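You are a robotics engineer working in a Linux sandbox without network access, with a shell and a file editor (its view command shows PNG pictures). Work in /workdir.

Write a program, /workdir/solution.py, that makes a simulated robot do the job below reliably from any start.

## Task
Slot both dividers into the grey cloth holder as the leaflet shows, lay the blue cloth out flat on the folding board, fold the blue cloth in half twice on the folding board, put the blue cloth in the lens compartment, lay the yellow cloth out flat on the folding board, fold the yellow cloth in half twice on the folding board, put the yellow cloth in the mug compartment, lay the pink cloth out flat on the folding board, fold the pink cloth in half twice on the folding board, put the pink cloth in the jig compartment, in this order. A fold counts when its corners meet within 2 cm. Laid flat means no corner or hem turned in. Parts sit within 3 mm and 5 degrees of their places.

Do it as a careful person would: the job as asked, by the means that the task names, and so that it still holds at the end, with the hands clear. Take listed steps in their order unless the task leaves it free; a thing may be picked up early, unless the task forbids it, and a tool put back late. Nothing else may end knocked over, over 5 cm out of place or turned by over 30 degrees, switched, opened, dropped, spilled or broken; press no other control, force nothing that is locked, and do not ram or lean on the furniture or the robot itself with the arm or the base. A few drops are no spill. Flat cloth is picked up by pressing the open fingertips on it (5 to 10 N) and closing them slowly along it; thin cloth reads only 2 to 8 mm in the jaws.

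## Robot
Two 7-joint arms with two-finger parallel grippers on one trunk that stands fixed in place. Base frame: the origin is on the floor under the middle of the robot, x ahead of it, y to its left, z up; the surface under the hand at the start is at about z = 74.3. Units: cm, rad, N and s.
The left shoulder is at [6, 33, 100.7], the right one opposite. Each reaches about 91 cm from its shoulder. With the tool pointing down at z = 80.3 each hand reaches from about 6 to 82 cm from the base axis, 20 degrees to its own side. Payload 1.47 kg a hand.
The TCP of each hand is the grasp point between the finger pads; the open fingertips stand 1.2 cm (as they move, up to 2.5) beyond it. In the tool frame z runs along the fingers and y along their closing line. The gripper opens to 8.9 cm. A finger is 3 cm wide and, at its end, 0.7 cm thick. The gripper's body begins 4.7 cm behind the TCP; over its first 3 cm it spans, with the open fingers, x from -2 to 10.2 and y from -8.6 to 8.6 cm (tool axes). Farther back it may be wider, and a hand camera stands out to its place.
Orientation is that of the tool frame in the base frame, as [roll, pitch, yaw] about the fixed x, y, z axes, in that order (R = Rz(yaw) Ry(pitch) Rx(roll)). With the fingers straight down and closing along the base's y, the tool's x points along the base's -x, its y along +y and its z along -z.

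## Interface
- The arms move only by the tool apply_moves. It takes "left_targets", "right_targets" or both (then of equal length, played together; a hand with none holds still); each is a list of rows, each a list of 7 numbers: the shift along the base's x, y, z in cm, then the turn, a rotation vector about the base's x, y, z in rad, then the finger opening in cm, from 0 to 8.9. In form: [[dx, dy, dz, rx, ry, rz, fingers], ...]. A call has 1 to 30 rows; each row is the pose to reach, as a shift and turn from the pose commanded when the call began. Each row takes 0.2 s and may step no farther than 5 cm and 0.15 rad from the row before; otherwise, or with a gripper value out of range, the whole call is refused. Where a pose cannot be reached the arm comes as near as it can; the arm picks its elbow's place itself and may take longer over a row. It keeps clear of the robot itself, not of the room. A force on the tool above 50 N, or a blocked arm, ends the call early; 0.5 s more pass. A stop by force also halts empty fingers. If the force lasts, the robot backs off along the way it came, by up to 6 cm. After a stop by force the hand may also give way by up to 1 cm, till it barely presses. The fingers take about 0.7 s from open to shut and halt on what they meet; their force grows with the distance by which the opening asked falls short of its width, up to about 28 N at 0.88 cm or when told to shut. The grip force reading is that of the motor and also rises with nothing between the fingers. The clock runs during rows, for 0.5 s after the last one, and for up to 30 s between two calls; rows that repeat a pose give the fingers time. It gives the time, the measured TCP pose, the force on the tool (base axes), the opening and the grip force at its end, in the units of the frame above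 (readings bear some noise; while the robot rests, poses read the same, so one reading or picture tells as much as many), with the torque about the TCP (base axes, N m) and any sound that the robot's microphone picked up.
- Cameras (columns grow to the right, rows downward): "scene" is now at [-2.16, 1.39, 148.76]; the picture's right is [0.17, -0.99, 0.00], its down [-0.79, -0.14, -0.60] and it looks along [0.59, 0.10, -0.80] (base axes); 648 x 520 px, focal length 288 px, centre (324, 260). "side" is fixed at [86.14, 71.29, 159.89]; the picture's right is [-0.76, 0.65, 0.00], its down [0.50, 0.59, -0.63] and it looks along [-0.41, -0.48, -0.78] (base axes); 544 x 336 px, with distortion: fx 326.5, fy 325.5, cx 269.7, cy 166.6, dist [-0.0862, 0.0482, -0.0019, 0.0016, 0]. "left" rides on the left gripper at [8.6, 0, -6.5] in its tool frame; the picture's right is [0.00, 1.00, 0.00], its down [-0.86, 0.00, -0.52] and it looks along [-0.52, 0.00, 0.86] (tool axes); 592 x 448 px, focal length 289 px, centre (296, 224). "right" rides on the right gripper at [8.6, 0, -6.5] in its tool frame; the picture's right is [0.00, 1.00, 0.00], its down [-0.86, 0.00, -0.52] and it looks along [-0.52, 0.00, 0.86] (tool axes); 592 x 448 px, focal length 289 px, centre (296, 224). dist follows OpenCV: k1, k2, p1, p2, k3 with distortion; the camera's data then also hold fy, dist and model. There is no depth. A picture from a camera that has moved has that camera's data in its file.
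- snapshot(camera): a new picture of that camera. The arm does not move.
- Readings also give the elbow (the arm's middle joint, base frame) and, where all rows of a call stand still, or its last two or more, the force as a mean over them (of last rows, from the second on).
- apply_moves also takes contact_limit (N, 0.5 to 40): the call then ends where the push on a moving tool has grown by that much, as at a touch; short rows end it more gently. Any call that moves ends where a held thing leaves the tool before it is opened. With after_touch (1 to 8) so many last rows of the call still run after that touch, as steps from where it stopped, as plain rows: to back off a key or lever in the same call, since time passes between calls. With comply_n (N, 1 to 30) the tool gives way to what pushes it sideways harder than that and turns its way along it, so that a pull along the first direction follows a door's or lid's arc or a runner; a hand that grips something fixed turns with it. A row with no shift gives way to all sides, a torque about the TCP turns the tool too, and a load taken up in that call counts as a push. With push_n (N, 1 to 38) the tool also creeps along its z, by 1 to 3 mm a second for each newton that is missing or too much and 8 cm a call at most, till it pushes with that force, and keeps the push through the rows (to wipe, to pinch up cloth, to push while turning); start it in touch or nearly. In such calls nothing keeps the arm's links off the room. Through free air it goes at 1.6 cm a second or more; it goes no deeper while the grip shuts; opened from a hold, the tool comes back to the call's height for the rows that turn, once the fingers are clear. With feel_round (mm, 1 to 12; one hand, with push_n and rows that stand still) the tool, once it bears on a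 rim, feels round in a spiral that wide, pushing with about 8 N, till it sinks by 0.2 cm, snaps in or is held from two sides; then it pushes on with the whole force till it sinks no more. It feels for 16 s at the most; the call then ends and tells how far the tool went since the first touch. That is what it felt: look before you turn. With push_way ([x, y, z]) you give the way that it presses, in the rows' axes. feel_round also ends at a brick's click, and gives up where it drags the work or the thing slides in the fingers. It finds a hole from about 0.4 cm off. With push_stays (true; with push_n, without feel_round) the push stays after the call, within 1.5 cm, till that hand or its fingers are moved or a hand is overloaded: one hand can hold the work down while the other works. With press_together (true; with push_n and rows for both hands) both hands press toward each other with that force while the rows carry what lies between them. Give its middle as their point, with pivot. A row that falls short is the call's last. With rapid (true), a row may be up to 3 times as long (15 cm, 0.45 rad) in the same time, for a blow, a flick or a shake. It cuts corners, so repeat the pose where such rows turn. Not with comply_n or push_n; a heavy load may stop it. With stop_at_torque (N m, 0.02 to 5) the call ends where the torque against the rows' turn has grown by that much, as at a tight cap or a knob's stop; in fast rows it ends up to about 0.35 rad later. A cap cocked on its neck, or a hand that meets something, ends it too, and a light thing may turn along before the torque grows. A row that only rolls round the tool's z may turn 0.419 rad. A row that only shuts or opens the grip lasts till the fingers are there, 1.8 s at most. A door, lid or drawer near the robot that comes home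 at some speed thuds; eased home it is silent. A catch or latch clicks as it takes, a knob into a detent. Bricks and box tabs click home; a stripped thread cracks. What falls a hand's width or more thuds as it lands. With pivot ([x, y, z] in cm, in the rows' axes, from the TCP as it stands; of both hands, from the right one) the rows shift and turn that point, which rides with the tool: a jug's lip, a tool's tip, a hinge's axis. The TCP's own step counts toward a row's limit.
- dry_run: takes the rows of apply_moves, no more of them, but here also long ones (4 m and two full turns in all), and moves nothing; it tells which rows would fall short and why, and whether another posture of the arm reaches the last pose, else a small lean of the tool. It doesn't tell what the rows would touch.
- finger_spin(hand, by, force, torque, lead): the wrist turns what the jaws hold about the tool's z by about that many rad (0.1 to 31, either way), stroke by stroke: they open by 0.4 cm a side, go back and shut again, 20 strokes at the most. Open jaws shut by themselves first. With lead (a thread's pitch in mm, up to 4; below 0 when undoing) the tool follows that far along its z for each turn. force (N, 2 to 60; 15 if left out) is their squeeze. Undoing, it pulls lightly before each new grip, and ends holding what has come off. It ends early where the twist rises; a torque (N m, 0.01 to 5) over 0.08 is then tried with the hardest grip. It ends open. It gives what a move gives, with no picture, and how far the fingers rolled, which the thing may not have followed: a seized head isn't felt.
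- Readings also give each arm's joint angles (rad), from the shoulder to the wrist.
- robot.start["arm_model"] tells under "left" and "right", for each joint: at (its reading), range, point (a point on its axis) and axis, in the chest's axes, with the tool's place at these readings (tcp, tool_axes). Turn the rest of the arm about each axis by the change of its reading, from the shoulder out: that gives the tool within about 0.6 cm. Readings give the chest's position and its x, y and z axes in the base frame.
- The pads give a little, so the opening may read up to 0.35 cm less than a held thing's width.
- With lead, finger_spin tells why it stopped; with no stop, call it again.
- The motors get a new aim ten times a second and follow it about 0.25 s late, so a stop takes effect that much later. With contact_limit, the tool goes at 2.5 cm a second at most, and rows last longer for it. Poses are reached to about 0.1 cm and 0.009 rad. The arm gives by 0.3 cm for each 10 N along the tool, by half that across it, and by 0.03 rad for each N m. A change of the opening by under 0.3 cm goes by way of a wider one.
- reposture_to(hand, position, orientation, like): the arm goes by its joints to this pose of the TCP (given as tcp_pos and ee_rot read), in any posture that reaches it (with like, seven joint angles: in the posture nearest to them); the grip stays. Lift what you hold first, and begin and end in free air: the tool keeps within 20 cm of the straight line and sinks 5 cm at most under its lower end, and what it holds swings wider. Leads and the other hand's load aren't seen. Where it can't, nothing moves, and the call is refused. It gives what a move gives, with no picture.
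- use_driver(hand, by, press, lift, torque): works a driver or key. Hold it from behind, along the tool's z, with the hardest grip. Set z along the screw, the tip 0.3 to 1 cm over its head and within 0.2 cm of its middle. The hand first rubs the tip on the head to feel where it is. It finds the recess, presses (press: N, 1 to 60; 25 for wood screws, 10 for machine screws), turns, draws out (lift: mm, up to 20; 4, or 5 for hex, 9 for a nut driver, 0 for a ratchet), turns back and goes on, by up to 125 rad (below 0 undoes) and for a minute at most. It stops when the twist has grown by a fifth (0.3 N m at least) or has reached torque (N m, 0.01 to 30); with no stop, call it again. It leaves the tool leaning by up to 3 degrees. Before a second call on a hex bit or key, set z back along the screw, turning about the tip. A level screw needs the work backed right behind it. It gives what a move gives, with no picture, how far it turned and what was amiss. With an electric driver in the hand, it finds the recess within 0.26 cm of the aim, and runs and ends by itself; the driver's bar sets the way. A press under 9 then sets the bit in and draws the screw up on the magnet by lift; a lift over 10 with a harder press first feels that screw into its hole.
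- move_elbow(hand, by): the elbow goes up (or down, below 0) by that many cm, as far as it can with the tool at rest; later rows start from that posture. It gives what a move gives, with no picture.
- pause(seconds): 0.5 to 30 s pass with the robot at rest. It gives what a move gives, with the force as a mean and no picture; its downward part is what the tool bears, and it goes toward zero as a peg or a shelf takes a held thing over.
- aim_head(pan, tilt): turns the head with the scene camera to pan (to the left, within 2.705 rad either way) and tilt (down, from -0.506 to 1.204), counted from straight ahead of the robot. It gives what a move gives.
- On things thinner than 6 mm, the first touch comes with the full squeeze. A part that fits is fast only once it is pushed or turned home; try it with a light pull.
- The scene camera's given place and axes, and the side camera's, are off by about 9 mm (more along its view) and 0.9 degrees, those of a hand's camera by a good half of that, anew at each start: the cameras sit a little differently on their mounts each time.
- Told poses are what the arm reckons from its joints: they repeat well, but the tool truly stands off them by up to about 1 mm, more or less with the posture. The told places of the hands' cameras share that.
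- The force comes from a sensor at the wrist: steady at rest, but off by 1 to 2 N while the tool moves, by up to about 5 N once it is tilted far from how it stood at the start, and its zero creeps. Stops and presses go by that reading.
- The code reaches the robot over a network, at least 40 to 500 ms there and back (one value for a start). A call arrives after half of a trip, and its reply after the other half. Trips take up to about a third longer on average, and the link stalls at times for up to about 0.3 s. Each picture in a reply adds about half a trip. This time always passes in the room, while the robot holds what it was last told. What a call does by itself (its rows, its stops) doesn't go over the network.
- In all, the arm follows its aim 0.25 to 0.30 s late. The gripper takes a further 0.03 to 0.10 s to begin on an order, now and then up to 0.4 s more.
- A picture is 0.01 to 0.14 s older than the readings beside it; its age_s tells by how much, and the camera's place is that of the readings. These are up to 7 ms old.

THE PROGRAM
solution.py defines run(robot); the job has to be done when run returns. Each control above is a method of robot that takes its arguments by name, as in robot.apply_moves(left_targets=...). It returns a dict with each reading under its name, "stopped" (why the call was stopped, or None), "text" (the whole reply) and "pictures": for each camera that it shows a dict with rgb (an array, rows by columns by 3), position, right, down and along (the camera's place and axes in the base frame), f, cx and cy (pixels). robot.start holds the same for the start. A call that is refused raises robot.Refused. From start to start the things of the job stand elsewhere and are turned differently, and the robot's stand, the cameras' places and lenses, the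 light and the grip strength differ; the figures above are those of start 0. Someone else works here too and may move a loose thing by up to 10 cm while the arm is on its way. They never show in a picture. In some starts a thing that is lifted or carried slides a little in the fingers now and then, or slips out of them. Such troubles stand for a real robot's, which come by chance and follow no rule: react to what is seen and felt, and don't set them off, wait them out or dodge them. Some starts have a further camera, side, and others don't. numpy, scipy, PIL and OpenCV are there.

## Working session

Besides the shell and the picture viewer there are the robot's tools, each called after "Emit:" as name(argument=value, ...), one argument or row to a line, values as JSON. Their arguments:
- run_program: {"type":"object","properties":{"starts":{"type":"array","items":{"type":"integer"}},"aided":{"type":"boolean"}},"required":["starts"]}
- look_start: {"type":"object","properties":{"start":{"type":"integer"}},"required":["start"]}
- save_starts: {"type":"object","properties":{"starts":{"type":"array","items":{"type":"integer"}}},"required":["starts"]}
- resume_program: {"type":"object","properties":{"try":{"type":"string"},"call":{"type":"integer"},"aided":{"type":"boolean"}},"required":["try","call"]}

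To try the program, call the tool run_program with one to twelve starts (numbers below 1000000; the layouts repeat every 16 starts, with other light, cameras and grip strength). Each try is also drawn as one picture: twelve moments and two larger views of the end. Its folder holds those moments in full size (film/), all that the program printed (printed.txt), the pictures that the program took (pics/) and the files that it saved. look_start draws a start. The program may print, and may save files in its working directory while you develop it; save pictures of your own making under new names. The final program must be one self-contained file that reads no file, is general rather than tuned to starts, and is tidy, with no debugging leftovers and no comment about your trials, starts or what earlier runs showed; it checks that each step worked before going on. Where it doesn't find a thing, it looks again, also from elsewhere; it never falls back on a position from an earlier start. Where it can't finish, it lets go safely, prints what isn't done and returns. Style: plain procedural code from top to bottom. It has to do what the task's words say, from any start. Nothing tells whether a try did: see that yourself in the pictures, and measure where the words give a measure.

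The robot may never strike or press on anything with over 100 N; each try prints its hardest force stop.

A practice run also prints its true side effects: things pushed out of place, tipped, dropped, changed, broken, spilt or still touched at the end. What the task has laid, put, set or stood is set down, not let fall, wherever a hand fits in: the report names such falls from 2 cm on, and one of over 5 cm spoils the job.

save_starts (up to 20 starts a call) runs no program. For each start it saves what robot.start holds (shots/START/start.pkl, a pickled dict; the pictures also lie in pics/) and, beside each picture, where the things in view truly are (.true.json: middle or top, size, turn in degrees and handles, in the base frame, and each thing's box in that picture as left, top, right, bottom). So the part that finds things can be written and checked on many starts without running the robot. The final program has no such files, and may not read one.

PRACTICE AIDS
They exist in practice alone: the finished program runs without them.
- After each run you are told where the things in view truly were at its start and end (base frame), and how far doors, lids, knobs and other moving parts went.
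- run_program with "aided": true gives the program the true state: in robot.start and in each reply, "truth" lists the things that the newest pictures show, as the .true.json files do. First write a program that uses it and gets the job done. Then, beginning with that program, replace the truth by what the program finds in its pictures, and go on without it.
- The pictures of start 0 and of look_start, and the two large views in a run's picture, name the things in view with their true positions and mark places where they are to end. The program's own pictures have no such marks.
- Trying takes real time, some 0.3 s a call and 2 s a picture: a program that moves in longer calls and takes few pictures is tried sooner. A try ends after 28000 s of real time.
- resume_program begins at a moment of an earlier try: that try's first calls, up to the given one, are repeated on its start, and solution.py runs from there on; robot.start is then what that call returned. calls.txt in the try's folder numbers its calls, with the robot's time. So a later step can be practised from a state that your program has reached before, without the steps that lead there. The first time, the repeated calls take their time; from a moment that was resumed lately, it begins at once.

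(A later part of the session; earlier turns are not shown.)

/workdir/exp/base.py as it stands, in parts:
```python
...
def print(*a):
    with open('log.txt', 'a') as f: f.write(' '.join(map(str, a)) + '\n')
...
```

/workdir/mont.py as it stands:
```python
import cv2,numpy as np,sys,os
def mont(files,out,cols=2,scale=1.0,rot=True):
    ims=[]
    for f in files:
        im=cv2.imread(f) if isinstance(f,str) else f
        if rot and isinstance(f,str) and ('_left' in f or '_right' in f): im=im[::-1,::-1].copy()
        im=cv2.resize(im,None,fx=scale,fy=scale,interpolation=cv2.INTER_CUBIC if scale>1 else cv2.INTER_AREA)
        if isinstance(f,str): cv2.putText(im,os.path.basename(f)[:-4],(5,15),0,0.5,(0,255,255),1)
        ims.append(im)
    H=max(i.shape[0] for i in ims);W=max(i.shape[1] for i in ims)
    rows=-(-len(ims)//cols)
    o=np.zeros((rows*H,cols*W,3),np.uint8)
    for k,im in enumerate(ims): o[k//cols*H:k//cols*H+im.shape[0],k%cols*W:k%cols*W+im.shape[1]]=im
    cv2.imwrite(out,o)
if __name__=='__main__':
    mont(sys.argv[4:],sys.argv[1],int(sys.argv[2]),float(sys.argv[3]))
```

```bash
cd /workdir; python3 colstat.py; python3 -c "
import glob,cv2,numpy as np
from mont import mont
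fs=sorted(glob.glob('shots/*/pics/000_left.png'),key=lambda f:int(f.split('/')[1]))
ims=[]
for f in fs:
    im=cv2.imread(f); cv2.putText(im,f.split('/')[1],(10,60),0,2,(0,255,255),4); ims.append(im)
mont(ims,'view/a.png',8,0.3)
print(sum(len(glob.glob(f[:-8]+'side.png')) for f in fs),len(fs))
"
```

```text
('blue', False) 56 H [212. 213. 215. 217. 219.] S [0.37 0.45 0.58 0.66 0.71] V [0.17 0.19 0.31 0.45 0.59]
('blue', True) 48 H [211. 212. 215. 217. 219.] S [0.27 0.46 0.59 0.66 0.7 ] V [0.19 0.22 0.31 0.45 0.55]
('board', False) 56 H [ 53.  73. 108. 164. 187.] S [0.07 0.08 0.11 0.16 0.21] V [0.2  0.22 0.25 0.31 0.34]
('board', True) 110 H [ 56.  68.  98. 158. 172.] S [0.07 0.08 0.1  0.13 0.16] V [0.23 0.24 0.3  0.35 0.41]
('green', False) 56 H [ 42. 107. 132. 142. 148.] S [0.27 0.38 0.5  0.55 0.66] V [0.18 0.27 0.33 0.4  0.46]
('green', True) 72 H [ 51. 127. 134. 143. 145.] S [0.13 0.46 0.51 0.56 0.57] V [0.18 0.29 0.39 0.47 0.53]
('holder', False) 56 H [  0.  24.  78. 209. 251.] S [0.   0.02 0.06 0.14 0.19] V [0.29 0.29 0.36 0.44 0.49]
('holder', True) 59 H [ 13.  26.  60. 204. 210.] S [0.01 0.03 0.06 0.12 0.15] V [0.31 0.35 0.43 0.51 0.58]
('ljig', False) 56 H [246. 339. 349. 364. 377.] S [0.05 0.14 0.43 0.5  0.53] V [0.28 0.32 0.47 0.6  0.79]
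('ljig', True) 74 H [156. 341. 350. 364. 420.] S [0.03 0.11 0.48 0.51 0.52] V [0.33 0.39 0.62 0.76 0.88]
('llens', False) 56 H [ 25. 184. 212. 216. 228.] S [0.02 0.08 0.5  0.6  0.64] V [0.24 0.25 0.31 0.43 0.67]
('llens', True) 57 H [ 50. 210. 214. 218. 225.] S [0.04 0.15 0.52 0.6  0.64] V [0.13 0.18 0.38 0.51 0.59]
('lmug', False) 56 H [ 24.  36.  45.  57. 143.] S [0.04 0.08 0.56 0.78 0.95] V [0.14 0.21 0.38 0.65 0.79]
('lmug', True) 50 H [33. 38. 44. 49. 60.] S [0.11 0.36 0.64 0.72 0.74] V [0.14 0.2  0.44 0.61 0.71]
('orange', False) 56 H [18. 22. 25. 34. 45.] S [0.13 0.29 0.72 0.85 0.86] V [0.23 0.25 0.35 0.49 0.52]
('orange', True) 31 H [ 21.  22.  23.  26. 120.] S [0.12 0.28 0.79 0.85 0.86] V [0.16 0.18 0.4  0.56 0.67]
('pink', False) 56 H [215. 338. 350. 355. 358.] S [0.07 0.39 0.46 0.5  0.53] V [0.13 0.28 0.43 0.55 0.61]
('pink', True) 74 H [340. 343. 352. 356. 358.] S [0.32 0.39 0.45 0.51 0.56] V [0.29 0.37 0.51 0.65 0.76]
('table', False) 56 H [ 31.  36.  41.  58. 128.] S [0.05 0.11 0.19 0.27 0.32] V [0.39 0.43 0.54 0.7  0.84]
('table', True) 38 H [21. 33. 39. 50. 61.] S [0.07 0.12 0.21 0.27 0.3 ] V [0.15 0.24 0.62 0.8  0.82]
('yellow', False) 56 H [37. 40. 43. 48. 50.] S [0.55 0.59 0.66 0.75 0.82] V [0.27 0.35 0.51 0.6  0.71]
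('yellow', True) 77 H [40. 41. 43. 46. 48.] S [0.48 0.56 0.68 0.77 0.8 ] V [0.4  0.47 0.56 0.68 0.76]
56 56
```

View /workdir/view/a.png

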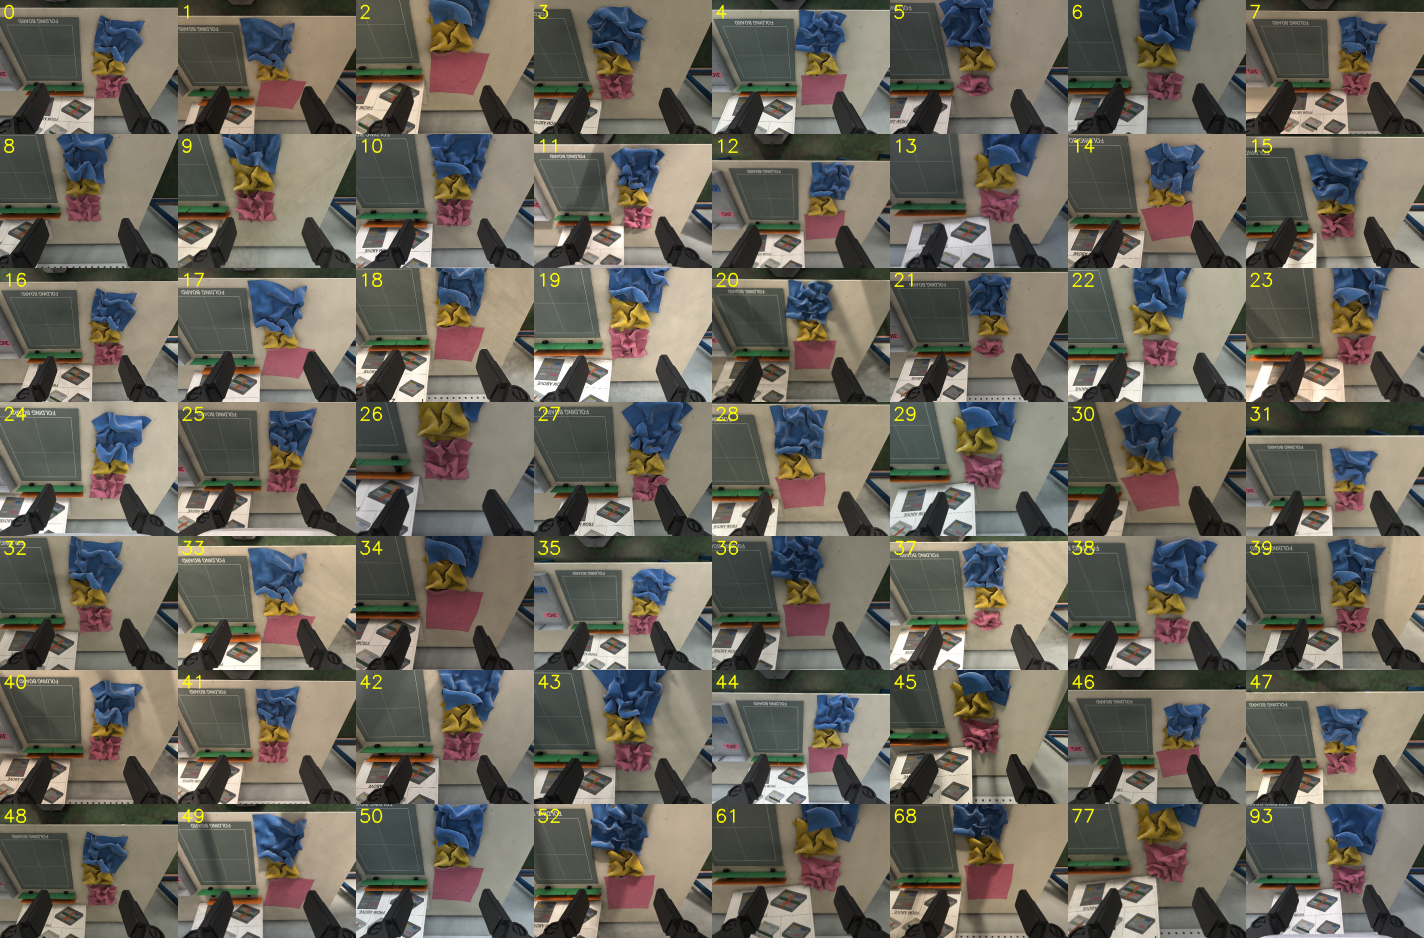

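```bash
cd /workdir; mkdir -p src; cat > src/00_head.py <<'E'
"""Slot two dividers into the cloth holder, then lay out, fold and stow three cloths.

A hand pose is the vector (x, y, z, yaw, lean x, lean y, opening): the place of the shut
fingertips, the direction in which the hand camera stands out, the angle by which the
fingers point away from straight down, and the finger opening. Units are cm, rad and N.
"""
import itertools

import cv2
import numpy as np
from scipy.ndimage import gaussian_filter1d, map_coordinates
from scipy.optimize import least_squares
from scipy.spatial.transform import Rotation

# The robot.
HANDS = ("left", "right")
SIDE = {"left": 1, "right": -1}
OTHER = {"left": "right", "right": "left"}
TIP = 2.45              # shut fingertips beyond the TCP
WIDE = 8.9              # full finger opening
HAND_LENGTH = 27.15     # fingertips to wrist, along the tool
WRIST_OFFSET = 7.6      # tool axis to wrist
ARM_LENGTH = 64.9       # shoulder to wrist, stretched
CAMERA_AT = np.array([8.6, 0.0, -6.5 - TIP])    # from the fingertips, in tool axes

# The things.
BOARD = 32.0
BOARD_THICK = 0.3
CLOTH = 26.0


class Unfinished(Exception):
    """A step of the job could not be completed."""


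# ---------------------------------------------------------------- geometry

def unit(v):
    return np.asarray(v, float) / max(np.linalg.norm(v), 1e-9)


def heading(angle):
    return np.array([np.cos(angle), np.sin(angle)])


def bearing(v):
    return np.arctan2(v[1], v[0])


def wrapped(angle, near=0.0, period=2 * np.pi):
    return near + (angle - near + period / 2) % period - period / 2


def from_frame(frame, points):
    """Base coordinates of points given in a level frame (x, y, z, yaw)."""
    return Rotation.from_euler("z", frame[3]).apply(np.array(points, float)) + frame[:3]


def into_frame(frame, points):
    return Rotation.from_euler("z", -frame[3]).apply(np.array(points, float) - frame[:3])


def pose(xy, z, yaw, lean=(0.0, 0.0), opening=0.0):
    return np.array([xy[0], xy[1], z, yaw, lean[0], lean[1], opening], float)


def changed(q, xy=None, z=None, yaw=None, lean=None, opening=None, by=None):
    q = np.array(q, float)
    for where, value in ((slice(0, 2), xy), (2, z), (3, yaw), (slice(4, 6), lean), (6, opening)):
        if value is not None:
            q[where] = value
    if by is not None:
        q[:len(by)] += by
    return q


def tool_axes(q):
    turn = Rotation.from_rotvec([q[5], -q[4], 0]) * Rotation.from_euler("z", q[3])
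    return turn.as_matrix() * [1, -1, -1]


def pose_of(tip, axes, near_yaw, opening):
    down = axes[:, 2]
    lean = unit(down[:2]) * np.arctan2(np.hypot(*down[:2]), -down[2])
    out = Rotation.from_rotvec([-lean[1], lean[0], 0]).apply(axes[:, 0].copy())
    return pose(tip, tip[2], wrapped(bearing(out), near_yaw), lean, opening)


E
cat > src/10_motion.py <<'E'
# ---------------------------------------------------------------- moving

def connect(robot):
    """The record of all that is known of the robot and the things."""
    start = robot.start
    job = {"robot": robot, "pose": {}, "shoulder": {}, "mount": {h: np.zeros(6) for h in HANDS}}
    job["opening"] = {h: min(start[h + "_opening"], WIDE) for h in HANDS}
    for hand in HANDS:
        joint = np.array(start["arm_model"][hand]["point"][0])
        job["shoulder"][hand] = start["chest position"] + joint @ np.array(start["chest axes"])
    take_readings(job, start)
    return job


def take_readings(job, reply):
    job["reply"] = reply
    for hand in HANDS:
        axes = Rotation.from_euler("xyz", reply[hand + "_ee_rot"]).as_matrix()
        tip = reply[hand + "_tcp_pos"] + TIP * axes[:, 2]
        near = azimuth(job, hand, tip) + SIDE[hand] * reply[hand + "_joint angles"][6]
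        job["pose"][hand] = pose_of(tip, axes, near, job["opening"][hand])
    return reply


def azimuth(job, hand, point):
    """Direction from the shoulder to a point: the yaw at which the wrist is in mid range."""
    return bearing(np.asarray(point)[:2] - job["shoulder"][hand][:2])


def stretch(job, hand, q):
    """Distance from the shoulder to the wrist at a pose."""
    down = tool_axes(q)[:, 2]
    span = q[:3] - HAND_LENGTH * down - job["shoulder"][hand]
    along = span @ down
    return np.hypot(along, np.linalg.norm(span - along * down) - WRIST_OFFSET)


def within_reach(job, hand, q):
    """The pose, leaning no more than the arm needs to get there."""
    q = np.array(q, float)
    for _ in range(25):
        if stretch(job, hand, q) < ARM_LENGTH - 2.5:
            break
        q[4:6] += 0.03 * heading(azimuth(job, hand, q))
    return q


def fell_short(reply):
    return bool(reply["stopped"]) or "out of reach" in reply["text"]


def send(job, rows, **options):
    for hand in rows:
        job["opening"][hand] = rows[hand][-1][6]
    targets = {h + "_targets": np.array(rows[h], float).tolist() for h in rows}
    return take_readings(job, job["robot"].apply_moves(**targets, **options))


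def move(job, ways, step=4.3, turn=0.13, hold=0, **options):
    """Take each hand through its poses, in time with the other. True if it got to the end."""
    ways = {h: np.vstack([job["pose"][h], way]) for h, way in ways.items()}
    legs = np.diff(np.array(list(ways.values())), axis=1)
    counts = np.maximum(np.linalg.norm(legs[..., :3], axis=2) / step,
                        np.linalg.norm(legs[..., 3:6], axis=2) / turn).max(axis=0)
    times = [i + k / n for i, n in enumerate(counts.astype(int) + 1) for k in range(1, n + 1)]
    times += times[-1:] * hold
    for part in np.array_split(times, (len(times) + 29) // 30):
        rows = {}
        for hand, way in ways.items():
            now = job["pose"][hand]
            base = tool_axes(now)
            rows[hand] = []
            for t in part:
                q = np.array([np.interp(t, np.arange(len(way)), column) for column in way.T])
                axes = tool_axes(q)
                shift = q[:3] - now[:3] - TIP * (axes - base)[:, 2]
                spin = Rotation.from_matrix(axes @ base.T).as_rotvec()
                rows[hand].append([*shift, *spin, np.clip(q[6], 0, WIDE)])
        if fell_short(send(job, rows, **options)):
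            return False
    return True


def set_fingers(job, hands, opening, rows=1, **options):
    """Open or shut the fingers evenly over some rows, with the arms at rest."""
    steps = {h: np.linspace(job["opening"][h], opening, rows + 1)[1:] for h in hands}
    return send(job, {h: [[0] * 6 + [w] for w in steps[h]] for h in hands}, **options)


E
cat > src/20_camera.py <<'E'
# ---------------------------------------------------------------- seeing

def photo(job, camera):
    return dict(job["robot"].snapshot(camera=camera)["pictures"][camera], camera=camera)


def mounted(picture, mounts):
    """The picture with its camera's place and axes corrected for how it sits on its mount."""
    mount = mounts.get(picture["camera"], np.zeros(6))
    axes = np.column_stack([picture["right"], picture["down"], picture["along"]])
    return dict(picture, eye=picture["position"] + axes @ mount[:3],
                axes=axes @ Rotation.from_rotvec(mount[3:6]).as_matrix())


def look(job, camera):
    return mounted(photo(job, camera), job["mount"])


def project(view, points):
    local = (np.asarray(points, float) - view["eye"]) @ view["axes"]
    return local[..., :2] / np.maximum(local[..., 2:], 1e-3) * view["f"] + [view["cx"], view["cy"]] - 0.5


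def rays(view, pixels):
    flat = (np.asarray(pixels, float) + 0.5 - [view["cx"], view["cy"]]) / view["f"]
    return np.concatenate([flat, np.ones_like(flat[..., :1])], axis=-1) @ view["axes"].T


def on_level(view, pixels, z):
    way = rays(view, pixels)
    return view["eye"] + way * (z - view["eye"][2]) / way[..., 2:]


def in_picture(view, pixels, margin=2):
    size = np.array(view["rgb"].shape[1::-1])
    return np.all((pixels >= margin) & (pixels <= size - 1 - margin), axis=-1)


def level_grid(low, high, z, per_cm):
    """Points of a level rectangle, with x along the columns and y along the rows."""
    xs, ys = np.meshgrid(*(np.arange(a, b, 1 / per_cm) for a, b in zip(low, high)))
    return np.dstack([xs, ys, np.full_like(xs, z)])


def resample(view, image, points):
    """What an image of this view shows at a grid of points, and which of them it shows."""
    pixels = np.clip(project(view, points), -9, 9999).astype(np.float32)
    return cv2.remap(image, pixels[..., 0], pixels[..., 1], cv2.INTER_LINEAR), in_picture(view, pixels)


def viewing_pose(job, hand, target, height, yaw):
    """A pose whose camera looks down on the target past the open fingers, as steeply as it can."""
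    target = np.asarray(target, float)[:3]
    outward = heading(azimuth(job, hand, target))
    for slant in np.arange(0, 0.8, 0.04):
        q = pose((0, 0), 0, yaw, 0.33 * heading(yaw) + slant * outward, WIDE)
        axes = tool_axes(q)
        q[:3] = target - axes @ (height * np.array([-np.sin(0.33), 0, np.cos(0.33)]) + CAMERA_AT)
        if stretch(job, hand, q) < ARM_LENGTH - 3:
            break
    return q


E
cat > exp/dbg.py <<'E'
import time, pickle, builtins
def log(*a):
    with open("log.txt", "a") as f: f.write(" ".join(map(str, a)) + "\n")
def rnd(a, n=2): return np.round(np.asarray(a, float), n).tolist()
DBG = {"n": 0, "truth": None, "calls": 0}
_send = send
def send(job, rows, **options):
    import inspect
    t = time.time()
    r = _send(job, rows, **options)
    DBG["truth"] = r.get("truth") or DBG["truth"]; DBG["calls"] += 1
    who = ">".join([f.function for f in inspect.stack(0)[1:5] if f.function not in ("move", "<module>", "_run_code", "_run_module_as_main")][:2][::-1])
    s = f"  #{DBG['calls']} [{who}] t={r['time']}"
    for h in rows:
        s += f" | {h[0]} {rnd(job['pose'][h][:6])} F={r[h+'_wrist_force']} o={r[h+'_opening']} g={r[h+'_grasp_force']}"
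        if DBG.get("joints"): s += f" T={r[h+'_ft_torque']} j={rnd(r[h+'_joint angles'])}"
    extra = [l[:170] for l in r["text"].split("\n") if not l.startswith(("time", "left_", "right_", "chest", "head pan", "left joints", "right joints"))]
    extra = ["TOUCH" if "changed by as much as was asked" in e else "!! " + e for e in extra]
    log(s, *extra)
    return r
_photo = photo
def photo(job, camera):
    r = job["robot"].snapshot(camera=camera); DBG["calls"] += 1
    p = dict(r["pictures"][camera], camera=camera)
    DBG["truth"] = r.get("truth") or DBG["truth"]
    DBG["n"] += 1
    p["id"] = DBG["n"]
    d = dict(p, truth=r.get("truth"), mount={h: m.copy() for h, m in job["mount"].items()}, pose={h: q.copy() for h, q in job["pose"].items()}, tag=DBG.get("tag"),
             known={k: job[k] for k in ("board", "holder", "shoulder", "tint") if k in job})
    d["rgb"] = cv2.imencode(".png", p["rgb"])[1]
    pickle.dump(d, open(f"p{DBG['n']:03d}.pkl", "wb"))
    log(f"  #{DBG['calls']} photo p{DBG['n']:03d} {camera} {DBG.get('tag')}")
    return p
def truth(name):
    T = DBG["truth"]
    for t in (T["things"] if isinstance(T, dict) else T or []):
        if t["name"] == name: return t
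def show(name):
    t = truth(name)
    log("   TRUTH", name, None if t is None else {k: t[k] for k in t if k not in ("name", "box", "size")})
E
cat > exp/e4.py <<'E'
def run(robot):
    job = connect(robot); DBG["truth"] = robot.start["truth"]; DBG["joints"] = 1
    b = np.array(truth("folding board")["top"]); H = b + [2.5, -37, 0.1]
    cl = {c: np.array(truth(c + " cloth")["centre"]) for c in ("blue", "yellow", "pink")}
    park = {h: pose(b[:2] + [-5, 32 * SIDE[h]], 102, SIDE[h] * 1.0, opening=WIDE) for h in HANDS}
    move(job, park)
    DBG["tag"] = "park"; photo(job, "scene")
    def see(h, t, height, dyaw, tag, yaw=None):
        q = viewing_pose(job, h, t, height, azimuth(job, h, t) + dyaw if yaw is None else yaw)
        move(job, {h: q}); DBG["tag"] = tag; photo(job, h)
    for d, ht in ((-1.5, 34), (0, 38), (1.5, 30)): see("right", b, ht, d, "board")
    see("right", b + [19, 0, 3], 34, 0, "dividers")
    for d, ht in ((1.5, 36), (0, 40), (-1.5, 34)): see("right", H, ht, d, "holder")
    move(job, {"right": park["right"]})
    for d, ht in ((1.5, 34), (0, 38), (-1.5, 30)): see("left", b, ht, d, "board")
    for c in cl:
        see("left", cl[c], 34, 0, c)
    move(job, {"left": park["left"]})
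    for dx in (13, -13):
        for z in (100, 80):
            move(job, {h: within_reach(job, h, pose(b[:2] + [dx, 12 * SIDE[h]], z, SIDE[h] * 1.57, opening=4)) for h in HANDS})
    DBG["tag"] = "near"; photo(job, "scene")
E
cat > mk.sh <<'E'
#!/bin/bash
cd /workdir; cat $(ls src/*.py | grep -v 99_) exp/dbg.py "$@" > solution.py; python3 -m py_compile solution.py; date
E
chmod +x mk.sh; ./mk.sh exp/e4.py
```

```text
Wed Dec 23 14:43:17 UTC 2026
```

Emit:
run_program(
  starts=[0,1,2,5,7,8,10,11,13,14,15,68],
  aided=true,
)

```text
start 0: the program ran to its end; ended at 68 s after 36 calls; force stops 0; side effects: none; picture: runs/009_start0/film.png
truly, at the start (base frame, cm): green divider middle [69.0, 13.5, 76.6], turned -90.0 degrees; orange divider middle [73.0, 13.5, 76.6], turned -90.0 degrees; blue cloth middle [42.8, 45.5, 75.4], its own corners [[47.9, 37.5, 75.8], [54.5, 53.0, 74.2], [35.3, 55.5, 74.1], [33.3, 38.0, 74.4]], 47% lying open; folding board top [50.0, 13.5, 74.3], turned 90.0 degrees; lens compartment top [43.9, -14.9, 74.4], turned 90.0 degrees; yellow cloth middle [54.8, 43.5, 75.5], its own corners [[49.5, 34.4, 74.1], [58.7, 34.6, 74.1], [60.0, 50.8, 74.1], [49.6, 49.2, 74.1]], 31% lying open; mug compartment top [43.9, -32.1, 74.4], turned 90.0 degrees; pink cloth middle [71.1, 47.4, 75.2], its own corners [[81.6, 38.5, 74.7], [78.9, 58.6, 74.1], [64.4, 56.0, 74.1], [61.1, 38.3, 74.1]], 51% lying open; jig compartment top [61.1, -14.9, 74.4], turned 90.0 degrees
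truly, at the end (base frame, cm): green divider middle [69.0, 13.5, 76.6], turned -90.0 degrees; orange divider middle [73.0, 13.5, 76.6], turned -90.0 degrees; blue cloth middle [42.8, 45.5, 75.4], its own corners [[47.9, 37.5, 75.8], [54.5, 53.0, 74.2], [35.3, 55.5, 74.1], [33.3, 38.0, 74.4]], 47% lying open; folding board top [50.0, 13.5, 74.3], turned 90.0 degrees; lens compartment top [43.9, -14.9, 74.4], turned 90.0 degrees; yellow cloth middle [54.8, 43.5, 75.5], its own corners [[49.5, 34.4, 74.1], [58.7, 34.6, 74.1], [60.0, 50.8, 74.1], [49.6, 49.2, 74.1]], 31% lying open; mug compartment top [43.9, -32.1, 74.4], turned 90.0 degrees; pink cloth middle [71.1, 47.4, 75.2], its own corners [[81.6, 38.5, 74.7], [78.9, 58.6, 74.1], [64.4, 56.0, 74.1], [61.1, 38.3, 74.1]], 51% lying open; jig compartment top [61.1, -14.9, 74.4], turned 90.0 degrees

start 1: the program ran to its end; ended at 59 s after 36 calls; force stops 0; side effects: none; picture: runs/009_start1/film.png
truly, at the start (base frame, cm): green divider middle [69.0, -1.5, 76.6], turned -90.0 degrees; orange divider middle [77.2, 0.7, 76.2], turned -89.0 degrees; blue cloth middle [42.3, 26.6, 75.4], its own corners [[49.4, 18.3, 74.1], [53.6, 33.0, 77.0], [33.2, 36.2, 74.1], [31.7, 15.2, 74.2]], 53% lying open; folding board top [50.0, -1.5, 74.3], turned 90.0 degrees; lens compartment top [43.9, -29.9, 74.4], turned 90.0 degrees; yellow cloth middle [54.8, 28.6, 75.5], its own corners [[49.1, 19.6, 74.1], [58.7, 19.6, 74.1], [60.0, 35.8, 74.1], [49.7, 34.2, 74.1]], 31% lying open; mug compartment top [43.9, -47.1, 74.4], turned 90.0 degrees; pink cloth middle [73.4, 33.4, 74.1], its own corners [[85.0, 18.2, 74.1], [88.5, 44.0, 74.2], [62.5, 47.7, 74.1], [59.8, 22.5, 76.7]], 100% lying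 open; jig compartment top [61.1, -29.9, 74.4], turned 90.0 degrees
truly, at the end (base frame, cm): green divider middle [69.0, -1.5, 76.6], turned -90.0 degrees; orange divider middle [77.2, 0.7, 76.2], turned -89.0 degrees; blue cloth middle [42.3, 26.6, 75.4], its own corners [[49.4, 18.3, 74.1], [53.6, 33.0, 77.0], [33.2, 36.2, 74.1], [31.7, 15.2, 74.2]], 53% lying open; folding board top [50.0, -1.5, 74.3], turned 90.0 degrees; lens compartment top [43.9, -29.9, 74.4], turned 90.0 degrees; yellow cloth middle [54.8, 28.6, 75.5], its own corners [[49.1, 19.6, 74.1], [58.7, 19.6, 74.1], [60.0, 35.8, 74.1], [49.7, 34.2, 74.1]], 31% lying open; mug compartment top [43.9, -47.1, 74.4], turned 90.0 degrees; pink cloth middle [73.4, 33.4, 74.1], its own corners [[85.0, 18.2, 74.1], [88.5, 44.0, 74.2], [62.5, 47.7, 74.1], [59.8, 22.5, 76.7]], 100% lying open; jig compartment top [61.1, -29.9, 74.4], turned 90.0 degrees

start 2: the program ran to its end; ended at 62 s after 36 calls; force stops 0; side effects: none; picture: runs/009_start2/film.png
truly, at the start (base frame, cm): green divider middle [59.0, -21.5, 76.6], turned -90.0 degrees; orange divider middle [63.0, -21.5, 76.6], turned -90.0 degrees; blue cloth middle [33.3, 11.3, 75.5], its own corners [[40.1, 2.5, 77.0], [45.5, 19.4, 74.2], [25.6, 20.7, 74.1], [27.1, 0.8, 74.3]], 44% lying open; folding board top [40.0, -21.5, 74.3], turned 90.0 degrees; lens compartment top [33.9, -49.9, 74.4], turned 90.0 degrees; yellow cloth middle [44.8, 8.5, 75.5], its own corners [[39.1, -0.5, 74.1], [48.6, -0.4, 74.1], [50.0, 15.8, 74.1], [39.6, 14.1, 74.1]], 31% lying open; mug compartment top [33.9, -67.1, 74.4], turned 90.0 degrees; pink cloth middle [63.1, 11.5, 74.2], its own corners [[75.2, -3.1, 74.1],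 [77.8, 22.6, 74.2], [51.7, 25.6, 74.1], [49.7, 0.0, 76.1]], 100% lying open; jig compartment top [51.1, -49.9, 74.4], turned 90.0 degrees; leaflet middle [75.1, -25.8, 87.3], turned -92.0 degrees
truly, at the end (base frame, cm): green divider middle [59.0, -21.5, 76.6], turned -90.0 degrees; orange divider middle [63.0, -21.5, 76.6], turned -90.0 degrees; blue cloth middle [33.3, 11.3, 75.5], its own corners [[40.1, 2.5, 77.0], [45.5, 19.4, 74.2], [25.6, 20.7, 74.1], [27.1, 0.8, 74.3]], 44% lying open; folding board top [40.0, -21.5, 74.3], turned 90.0 degrees; lens compartment top [33.9, -49.9, 74.4], turned 90.0 degrees; yellow cloth middle [44.8, 8.5, 75.5], its own corners [[39.1, -0.5, 74.1], [48.6, -0.4, 74.1], [50.0, 15.8, 74.1], [39.6, 14.1, 74.1]], 31% lying open; mug compartment top [33.9, -67.1, 74.4], turned 90.0 degrees; pink cloth middle [63.1, 11.5, 74.2], its own corners [[75.2, -3.1, 74.1], [77.8, 22.6, 74.2], [51.7, 25.6, 74.1], [49.7, 0.0, 76.1]], 100% lying open; jig compartment top [51.1, -49.9, 74.4], turned 90.0 degrees

start 5: the program ran to its end; ended at 63 s after 36 calls; force stops 0; side effects: none; picture: runs/009_start5/film.png
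truly, at the start (base frame, cm): green divider middle [64.0, 3.5, 76.6], turned -90.0 degrees; orange divider middle [68.0, 3.5, 76.6], turned -90.0 degrees; blue cloth middle [35.7, 30.3, 75.4], its own corners [[42.7, 25.4, 74.1], [43.9, 39.5, 76.7], [27.9, 39.1, 74.1], [29.2, 20.8, 74.1]], 44% lying open; folding board top [45.0, 3.5, 74.3], turned 90.0 degrees; lens compartment top [38.9, -24.9, 74.4], turned 90.0 degrees; yellow cloth middle [49.8, 33.5, 75.5], its own corners [[44.1, 24.5, 74.1], [53.7, 24.6, 74.1], [55.0, 40.8, 74.1], [44.6, 39.2, 74.1]], 31% lying open; mug compartment top [38.9, -42.1, 74.4], turned 90.0 degrees; pink cloth middle [65.0, 32.4, 75.5], its own corners [[60.4, 24.2, 74.1], [67.0, 21.6, 74.2], [68.9, 42.7, 74.3], [59.6, 39.9, 74.1]], 32% lying open; jig compartment top [56.1, -24.9, 74.4], turned 90.0 degrees; leaflet middle [82.9, -2.6, 87.3], turned -90.0 degrees
truly, at the end (base frame, cm): green divider middle [64.0, 3.5, 76.6], turned -90.0 degrees; orange divider middle [68.0, 3.5, 76.6], turned -90.0 degrees; blue cloth middle [35.7, 30.3, 75.4], its own corners [[42.7, 25.4, 74.1], [43.9, 39.5, 76.7], [27.9, 39.1, 74.1], [29.2, 20.8, 74.1]], 44% lying open; folding board top [45.0, 3.5, 74.3], turned 90.0 degrees; lens compartment top [38.9, -24.9, 74.4], turned 90.0 degrees; yellow cloth middle [49.8, 33.5, 75.5], its own corners [[44.1, 24.5, 74.1], [53.7, 24.6, 74.1], [55.0, 40.8, 74.1], [44.6, 39.2, 74.1]], 31% lying open; mug compartment top [38.9, -42.1, 74.4], turned 90.0 degrees; pink cloth middle [65.0, 32.4, 75.5], its own corners [[60.4, 24.2, 74.1], [67.0, 21.6, 74.2], [68.9, 42.7, 74.3], [59.6, 39.9, 74.1]], 32% lying open; jig compartment top [56.1, -24.9, 74.4], turned 90.0 degrees

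start 7: the program ran to its end; ended at 66 s after 36 calls; force stops 0; side effects: none; picture: runs/009_start7/film.png
truly, at the start (base frame, cm): green divider middle [64.0, -1.5, 76.6], turned -90.0 degrees; orange divider middle [68.0, -1.5, 76.6], turned -90.0 degrees; blue cloth middle [37.6, 30.0, 75.6], its own corners [[44.1, 23.2, 76.3], [49.0, 38.5, 75.2], [30.2, 40.3, 75.3], [28.9, 19.4, 74.8]], 44% lying open; folding board top [45.0, -1.5, 74.3], turned 90.0 degrees; lens compartment top [38.9, -29.9, 74.4], turned 90.0 degrees; yellow cloth middle [49.8, 28.5, 75.5], its own corners [[44.1, 19.5, 74.1], [53.7, 19.6, 74.1], [55.0, 35.8, 74.1], [44.6, 34.2, 74.1]], 31% lying open; mug compartment top [38.9, -47.1, 74.4], turned 90.0 degrees; pink cloth middle [67.1, 31.9, 75.2], its own corners [[75.2, 23.7, 74.6], [74.8, 41.8, 74.1], [57.6, 40.5, 74.1], [57.9, 22.5, 74.1]], 47% lying open; jig compartment top [56.1, -29.9, 74.4], turned 90.0 degrees
truly, at the end (base frame, cm): green divider middle [64.0, -1.5, 76.6], turned -90.0 degrees; orange divider middle [68.0, -1.5, 76.6], turned -90.0 degrees; blue cloth middle [37.6, 30.0, 75.6], its own corners [[44.1, 23.2, 76.3], [49.0, 38.5, 75.2], [30.2, 40.3, 75.3], [28.9, 19.4, 74.8]], 44% lying open; folding board top [45.0, -1.5, 74.3], turned 90.0 degrees; lens compartment top [38.9, -29.9, 74.4], turned 90.0 degrees; yellow cloth middle [49.8, 28.5, 75.5], its own corners [[44.1, 19.5, 74.1], [53.7, 19.6, 74.1], [55.0, 35.8, 74.1], [44.6, 34.2, 74.1]], 31% lying open; mug compartment top [38.9, -47.1, 74.4], turned 90.0 degrees; pink cloth middle [67.1, 31.9, 75.2], its own corners [[75.2, 23.7, 74.6], [74.8, 41.8, 74.1], [57.6, 40.5, 74.1], [57.9, 22.5, 74.1]], 47% lying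 open; jig compartment top [56.1, -29.9, 74.4], turned 90.0 degrees

start 8: the program ran to its end; ended at 62 s after 36 calls; force stops 0; side effects: none; picture: runs/009_start8/film.png
truly, at the start (base frame, cm): green divider middle [64.0, 3.5, 76.6], turned -90.0 degrees; orange divider middle [68.0, 3.5, 76.6], turned -90.0 degrees; blue cloth middle [39.4, 35.0, 75.8], its own corners [[47.2, 26.9, 74.3], [49.6, 44.0, 75.1], [32.3, 44.8, 76.7], [32.8, 24.0, 74.2]], 47% lying open; folding board top [45.0, 3.5, 74.3], turned 90.0 degrees; lens compartment top [38.9, -24.9, 74.4], turned 90.0 degrees; yellow cloth middle [49.8, 33.5, 75.5], its own corners [[44.5, 24.3, 74.1], [53.7, 24.6, 74.1], [55.0, 40.8, 74.1], [44.6, 39.2, 74.1]], 31% lying open; mug compartment top [38.9, -42.1, 74.4], turned 90.0 degrees; pink cloth middle [65.4, 33.6, 75.3], its own corners [[74.3, 23.5, 74.1], [73.8, 44.3, 74.1], [57.9, 42.8, 74.1], [55.9, 25.4, 74.1]], 50% lying open; jig compartment top [56.1, -24.9, 74.4], turned 90.0 degrees; leaflet middle [81.6, -9.6, 87.3], turned -92.0 degrees
truly, at the end (base frame, cm): green divider middle [64.0, 3.5, 76.6], turned -90.0 degrees; orange divider middle [68.0, 3.5, 76.6], turned -90.0 degrees; blue cloth middle [39.4, 35.0, 75.8], its own corners [[47.2, 26.9, 74.3], [49.6, 44.0, 75.1], [32.3, 44.8, 76.7], [32.8, 24.0, 74.2]], 47% lying open; folding board top [45.0, 3.5, 74.3], turned 90.0 degrees; lens compartment top [38.9, -24.9, 74.4], turned 90.0 degrees; yellow cloth middle [49.8, 33.5, 75.5], its own corners [[44.5, 24.3, 74.1], [53.7, 24.6, 74.1], [55.0, 40.8, 74.1], [44.6, 39.2, 74.1]], 31% lying open; mug compartment top [38.9, -42.1, 74.4], turned 90.0 degrees; pink cloth middle [65.4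, 33.6, 75.3], its own corners [[74.3, 23.5, 74.1], [73.8, 44.3, 74.1], [57.9, 42.8, 74.1], [55.9, 25.4, 74.1]], 50% lying open; jig compartment top [56.1, -24.9, 74.4], turned 90.0 degrees

start 10: the program ran to its end; ended at 76 s after 36 calls; force stops 0; side effects: none; picture: runs/009_start10/film.png
truly, at the start (base frame, cm): green divider middle [64.0, 3.5, 76.6], turned -90.0 degrees; orange divider middle [70.3, 3.2, 76.2], turned -91.0 degrees; blue cloth middle [38.0, 36.1, 75.3], its own corners [[45.8, 27.2, 76.0], [50.5, 44.4, 74.7], [31.5, 46.6, 74.1], [31.0, 23.9, 74.8]], 52% lying open; folding board top [45.0, 3.5, 74.3], turned 90.0 degrees; lens compartment top [38.9, -24.9, 74.4], turned 90.0 degrees; yellow cloth middle [49.8, 33.5, 75.5], its own corners [[44.0, 24.5, 74.1], [53.7, 24.6, 74.1], [55.0, 40.8, 74.1], [44.6, 39.2, 74.1]], 31% lying open; mug compartment top [38.9, -42.1, 74.4], turned 90.0 degrees; pink cloth middle [65.1, 35.2, 75.3], its own corners [[73.9, 25.0, 74.1], [73.3, 45.8, 74.1], [57.2, 44.5, 74.1], [55.6, 27.6, 74.1]], 50% lying open; jig compartment top [56.1, -24.9, 74.4], turned 90.0 degrees
truly, at the end (base frame, cm): green divider middle [64.0, 3.5, 76.6], turned -90.0 degrees; orange divider middle [70.3, 3.2, 76.2], turned -91.0 degrees; blue cloth middle [38.0, 36.1, 75.3], its own corners [[45.8, 27.2, 76.0], [50.5, 44.4, 74.7], [31.5, 46.6, 74.1], [31.0, 23.9, 74.8]], 52% lying open; folding board top [45.0, 3.5, 74.3], turned 90.0 degrees; lens compartment top [38.9, -24.9, 74.4], turned 90.0 degrees; yellow cloth middle [49.8, 33.5, 75.5], its own corners [[44.0, 24.5, 74.1], [53.7, 24.6, 74.1], [55.0, 40.8, 74.1], [44.6, 39.2, 74.1]], 31% lying open; mug compartment top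 [38.9, -42.1, 74.4], turned 90.0 degrees; pink cloth middle [65.1, 35.2, 75.3], its own corners [[73.9, 25.0, 74.1], [73.3, 45.8, 74.1], [57.2, 44.5, 74.1], [55.6, 27.6, 74.1]], 50% lying open; jig compartment top [56.1, -24.9, 74.4], turned 90.0 degrees

start 11: the program ran to its end; ended at 64 s after 36 calls; force stops 0; side effects: none; picture: runs/009_start11/film.png
truly, at the start (base frame, cm): green divider middle [64.0, 3.5, 76.6], turned -90.0 degrees; orange divider middle [68.0, 3.5, 76.6], turned -90.0 degrees; blue cloth middle [36.4, 34.9, 75.3], its own corners [[41.1, 26.5, 74.4], [48.0, 43.2, 74.9], [29.7, 45.4, 76.1], [30.5, 22.5, 74.1]], 52% lying open; folding board top [45.0, 3.5, 74.3], turned 90.0 degrees; lens compartment top [38.9, -24.9, 74.4], turned 90.0 degrees; yellow cloth middle [49.8, 33.5, 75.5], its own corners [[44.3, 24.4, 74.1], [53.7, 24.6, 74.1], [55.0, 40.8, 74.1], [44.6, 39.2, 74.1]], 31% lying open; mug compartment top [38.9, -42.1, 74.4], turned 90.0 degrees; pink cloth middle [66.9, 37.7, 75.2], its own corners [[75.6, 28.6, 74.1], [74.6, 48.1, 74.1], [59.5, 46.9, 74.1], [56.8, 28.6, 74.1]], 50% lying open; jig compartment top [56.1, -24.9, 74.4], turned 90.0 degrees
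truly, at the end (base frame, cm): green divider middle [64.0, 3.5, 76.6], turned -90.0 degrees; orange divider middle [68.0, 3.5, 76.6], turned -90.0 degrees; blue cloth middle [36.4, 34.9, 75.3], its own corners [[41.1, 26.5, 74.4], [48.0, 43.2, 74.9], [29.7, 45.4, 76.1], [30.5, 22.5, 74.1]], 52% lying open; folding board top [45.0, 3.5, 74.3], turned 90.0 degrees; lens compartment top [38.9, -24.9, 74.4], turned 90.0 degrees; yellow cloth middle [49.8, 33.5, 75.5], its own corners [[44.3, 24.4, 74.1], [53.7, 24.6, 74.1], [55.0, 40.8, 74.1], [44.6, 39.2, 74.1]], 31% lying open; mug compartment top [38.9, -42.1, 74.4], turned 90.0 degrees; pink cloth middle [66.9, 37.7, 75.2], its own corners [[75.6, 28.6, 74.1], [74.6, 48.1, 74.1], [59.5, 46.9, 74.1], [56.8, 28.6, 74.1]], 50% lying open; jig compartment top [56.1, -24.9, 74.4], turned 90.0 degrees

start 13: the program ran to its end; ended at 74 s after 36 calls; force stops 0; side effects: none; picture: runs/009_start13/film.png
truly, at the start (base frame, cm): green divider middle [59.0, -31.5, 76.6], turned -90.0 degrees; orange divider middle [63.0, -31.5, 76.6], turned -90.0 degrees; blue cloth middle [34.0, 3.1, 75.6], its own corners [[41.7, -4.7, 76.8], [45.8, 12.1, 74.1], [25.0, 10.7, 75.1], [26.9, -10.1, 74.3]], 52% lying open; folding board top [40.0, -31.5, 74.3], turned 90.0 degrees; lens compartment top [33.9, -59.9, 74.4], turned 90.0 degrees; yellow cloth middle [44.8, -1.5, 75.5], its own corners [[39.0, -10.4, 74.1], [48.7, -10.4, 74.1], [50.0, 5.8, 74.1], [39.6, 4.2, 74.1]], 31% lying open; mug compartment top [33.9, -77.1, 74.4], turned 90.0 degrees; pink cloth middle [60.9, 2.4, 75.3], its own corners [[67.2, -5.4, 75.4], [72.3, 10.6, 74.1], [51.2, 9.8, 74.4], [50.9, -7.6, 74.1]], 48% lying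 open; jig compartment top [51.1, -59.9, 74.4], turned 90.0 degrees; leaflet middle [79.0, -22.8, 87.3], turned -83.0 degrees
truly, at the end (base frame, cm): green divider middle [59.0, -31.5, 76.6], turned -90.0 degrees; orange divider middle [63.0, -31.5, 76.6], turned -90.0 degrees; blue cloth middle [34.0, 3.1, 75.6], its own corners [[41.7, -4.7, 76.8], [45.8, 12.1, 74.1], [25.0, 10.7, 75.1], [26.9, -10.1, 74.3]], 52% lying open; folding board top [40.0, -31.5, 74.3], turned 90.0 degrees; lens compartment top [33.9, -59.9, 74.4], turned 90.0 degrees; yellow cloth middle [44.8, -1.5, 75.5], its own corners [[39.0, -10.4, 74.1], [48.7, -10.4, 74.1], [50.0, 5.8, 74.1], [39.6, 4.2, 74.1]], 31% lying open; mug compartment top [33.9, -77.1, 74.4], turned 90.0 degrees; pink cloth middle [60.9, 2.4, 75.3], its own corners [[67.2, -5.4, 75.4], [72.3, 10.6, 74.1], [51.2, 9.8, 74.4], [50.9, -7.6, 74.1]], 48% lying open; jig compartment top [51.1, -59.9, 74.4], turned 90.0 degrees

start 14: the program ran to its end; ended at 72 s after 36 calls; force stops 0; side effects: none; picture: runs/009_start14/film.png
truly, at the start (base frame, cm): green divider middle [69.0, 8.5, 76.6], turned -90.0 degrees; orange divider middle [73.0, 8.5, 76.6], turned -90.0 degrees; blue cloth middle [44.8, 41.0, 75.8], its own corners [[53.0, 32.8, 74.2], [53.5, 50.0, 76.5], [38.2, 51.1, 74.1], [38.3, 29.9, 74.1]], 46% lying open; folding board top [50.0, 8.5, 74.3], turned 90.0 degrees; lens compartment top [43.9, -19.9, 74.4], turned 90.0 degrees; yellow cloth middle [54.8, 38.5, 75.5], its own corners [[49.7, 29.2, 74.1], [58.7, 29.6, 74.1], [60.0, 45.8, 74.1], [49.6, 44.2, 74.1]], 31% lying open; mug compartment top [43.9, -37.1, 74.4], turned 90.0 degrees; pink cloth middle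 [73.5, 41.4, 74.1], its own corners [[89.7, 31.4, 74.1], [83.7, 56.6, 74.2], [58.4, 50.8, 75.1], [63.9, 26.1, 74.2]], 100% lying open; jig compartment top [61.1, -19.9, 74.4], turned 90.0 degrees
truly, at the end (base frame, cm): green divider middle [69.0, 8.5, 76.6], turned -90.0 degrees; orange divider middle [73.0, 8.5, 76.6], turned -90.0 degrees; blue cloth middle [44.8, 41.0, 75.8], its own corners [[53.0, 32.8, 74.2], [53.5, 50.0, 76.5], [38.2, 51.1, 74.1], [38.3, 29.9, 74.1]], 46% lying open; folding board top [50.0, 8.5, 74.3], turned 90.0 degrees; lens compartment top [43.9, -19.9, 74.4], turned 90.0 degrees; yellow cloth middle [54.8, 38.5, 75.5], its own corners [[49.7, 29.2, 74.1], [58.7, 29.6, 74.1], [60.0, 45.8, 74.1], [49.6, 44.2, 74.1]], 31% lying open; mug compartment top [43.9, -37.1, 74.4], turned 90.0 degrees; pink cloth middle [73.5, 41.4, 74.1], its own corners [[89.7, 31.4, 74.1], [83.7, 56.6, 74.2], [58.4, 50.8, 75.1], [63.9, 26.1, 74.2]], 100% lying open; jig compartment top [61.1, -19.9, 74.4], turned 90.0 degrees

start 15: the program ran to its end; ended at 65 s after 36 calls; force stops 0; side effects: none; picture: runs/009_start15/film.png
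truly, at the start (base frame, cm): green divider middle [74.0, 2.9, 76.6], turned -90.0 degrees; orange divider middle [78.0, 3.5, 76.6], turned -90.0 degrees; blue cloth middle [50.0, 34.2, 76.0], its own corners [[56.5, 25.9, 74.1], [60.2, 42.3, 75.9], [43.0, 44.4, 76.2], [41.4, 22.9, 74.1]], 49% lying open; folding board top [55.0, 3.5, 74.3], turned 90.0 degrees; lens compartment top [48.9, -24.9, 74.4], turned 90.0 degrees; yellow cloth middle [59.8, 33.5, 75.5], its own corners [[54.3, 24.5, 74.1], [63.7, 24.6, 74.1], [65.0, 40.8, 74.1], [54.6, 39.2, 74.1]], 31% lying open; mug compartment top [48.9, -42.1, 74.4], turned 90.0 degrees; pink cloth middle [75.5, 34.7, 75.2], its own corners [[86.0, 25.6, 74.7], [84.2, 45.5, 74.1], [66.3, 43.2, 74.1], [67.4, 24.5, 74.1]], 51% lying open; jig compartment top [66.1, -24.9, 74.4], turned 90.0 degrees
truly, at the end (base frame, cm): green divider middle [74.0, 2.9, 76.6], turned -90.0 degrees; orange divider middle [78.0, 3.5, 76.6], turned -90.0 degrees; blue cloth middle [50.0, 34.2, 76.0], its own corners [[56.5, 25.9, 74.1], [60.2, 42.3, 75.9], [43.0, 44.4, 76.2], [41.4, 22.9, 74.1]], 49% lying open; folding board top [55.0, 3.5, 74.3], turned 90.0 degrees; lens compartment top [48.9, -24.9, 74.4], turned 90.0 degrees; yellow cloth middle [59.8, 33.5, 75.5], its own corners [[54.3, 24.5, 74.1], [63.7, 24.6, 74.1], [65.0, 40.8, 74.1], [54.6, 39.2, 74.1]], 31% lying open; mug compartment top [48.9, -42.1, 74.4], turned 90.0 degrees; pink cloth middle [75.5, 34.7, 75.2], its own corners [[86.0, 25.6, 74.7], [84.2, 45.5, 74.1], [66.3, 43.2, 74.1], [67.4, 24.5, 74.1]], 51% lying open; jig compartment top [66.1, -24.9, 74.4], turned 90.0 degrees

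start 68: the program ran to its end; ended at 77 s after 36 calls; force stops 0; side effects: none; picture: runs/009_start68/film.png
truly, at the start (base frame, cm): green divider middle [64.0, -6.5, 76.6], turned -90.0 degrees; orange divider middle [67.9, -6.8, 76.6], turned -90.0 degrees; blue cloth middle [35.3, 20.9, 75.2], its own corners [[38.3, 11.7, 74.1], [44.9, 29.6, 76.2], [28.0, 30.6, 74.1], [25.9, 11.8, 74.3]], 50% lying open; folding board top [45.0, -6.5, 74.3], turned 90.0 degrees; lens compartment top [38.9, -34.9, 74.4], turned 90.0 degrees; yellow cloth middle [49.8, 23.5, 75.5], its own corners [[44.6, 14.4, 74.1], [53.7, 14.6, 74.1], [55.0, 30.8, 74.1], [44.6, 29.2, 74.1]], 31% lying open; mug compartment top [38.9, -52.1, 74.4], turned 90.0 degrees; pink cloth middle [69.0, 25.9, 74.1], its own corners [[83.0, 12.9, 74.1], [82.2, 38.8, 74.2], [55.9, 38.3, 74.1], [56.7, 12.6, 74.2]], 100% lying open; jig compartment top [56.1, -34.9, 74.4], turned 90.0 degrees; leaflet middle [82.6, -12.2, 87.3], turned -94.0 degrees
truly, at the end (base frame, cm): green divider middle [64.0, -6.5, 76.6], turned -90.0 degrees; orange divider middle [67.9, -6.8, 76.6], turned -90.0 degrees; blue cloth middle [35.3, 20.9, 75.2], its own corners [[38.3, 11.7, 74.1], [44.9, 29.6, 76.2], [28.0, 30.6, 74.1], [25.9, 11.8, 74.3]], 50% lying open; folding board top [45.0, -6.5, 74.3], turned 90.0 degrees; lens compartment top [38.9, -34.9, 74.4], turned 90.0 degrees; yellow cloth middle [49.8, 23.5, 75.5], its own corners [[44.6, 14.4, 74.1], [53.7, 14.6, 74.1], [55.0, 30.8, 74.1], [44.6, 29.2, 74.1]], 31% lying open; mug compartment top [38.9, -52.1, 74.4], turned 90.0 degrees; pink cloth middle [69.0, 25.9, 74.1], its own corners [[83.0, 12.9, 74.1], [82.2, 38.8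, 74.2], [55.9, 38.3, 74.1], [56.7, 12.6, 74.2]], 100% lying open; jig compartment top [56.1, -34.9, 74.4], turned 90.0 degrees
```

```bash
cd /workdir; grep -H '!!' runs/007*/log.txt | sed 's/F=.*j=/j=/' | cut -c1-330; tail -5 runs/007_start13/log.txt | sed 's/F=[^j]*j=/j=/g'; tail -3 runs/007_start2/log.txt | sed 's/F=[^j]*j=/j=/g';  tail -3 runs/007_start0/log.txt | sed 's/F=[^j]*j=/j=/g'; du -sh runs; df -h . | tail -1
```

```text
277M	runs
/dev/vda        252G  2.0G   80G   3% /grep: runs/007*/log.txt: No such file or directory
tail: cannot open 'runs/007_start13/log.txt' for reading: No such file or directory
tail: cannot open 'runs/007_start2/log.txt' for reading: No such file or directory
tail: cannot open 'runs/007_start0/log.txt' for reading: No such file or directory
```

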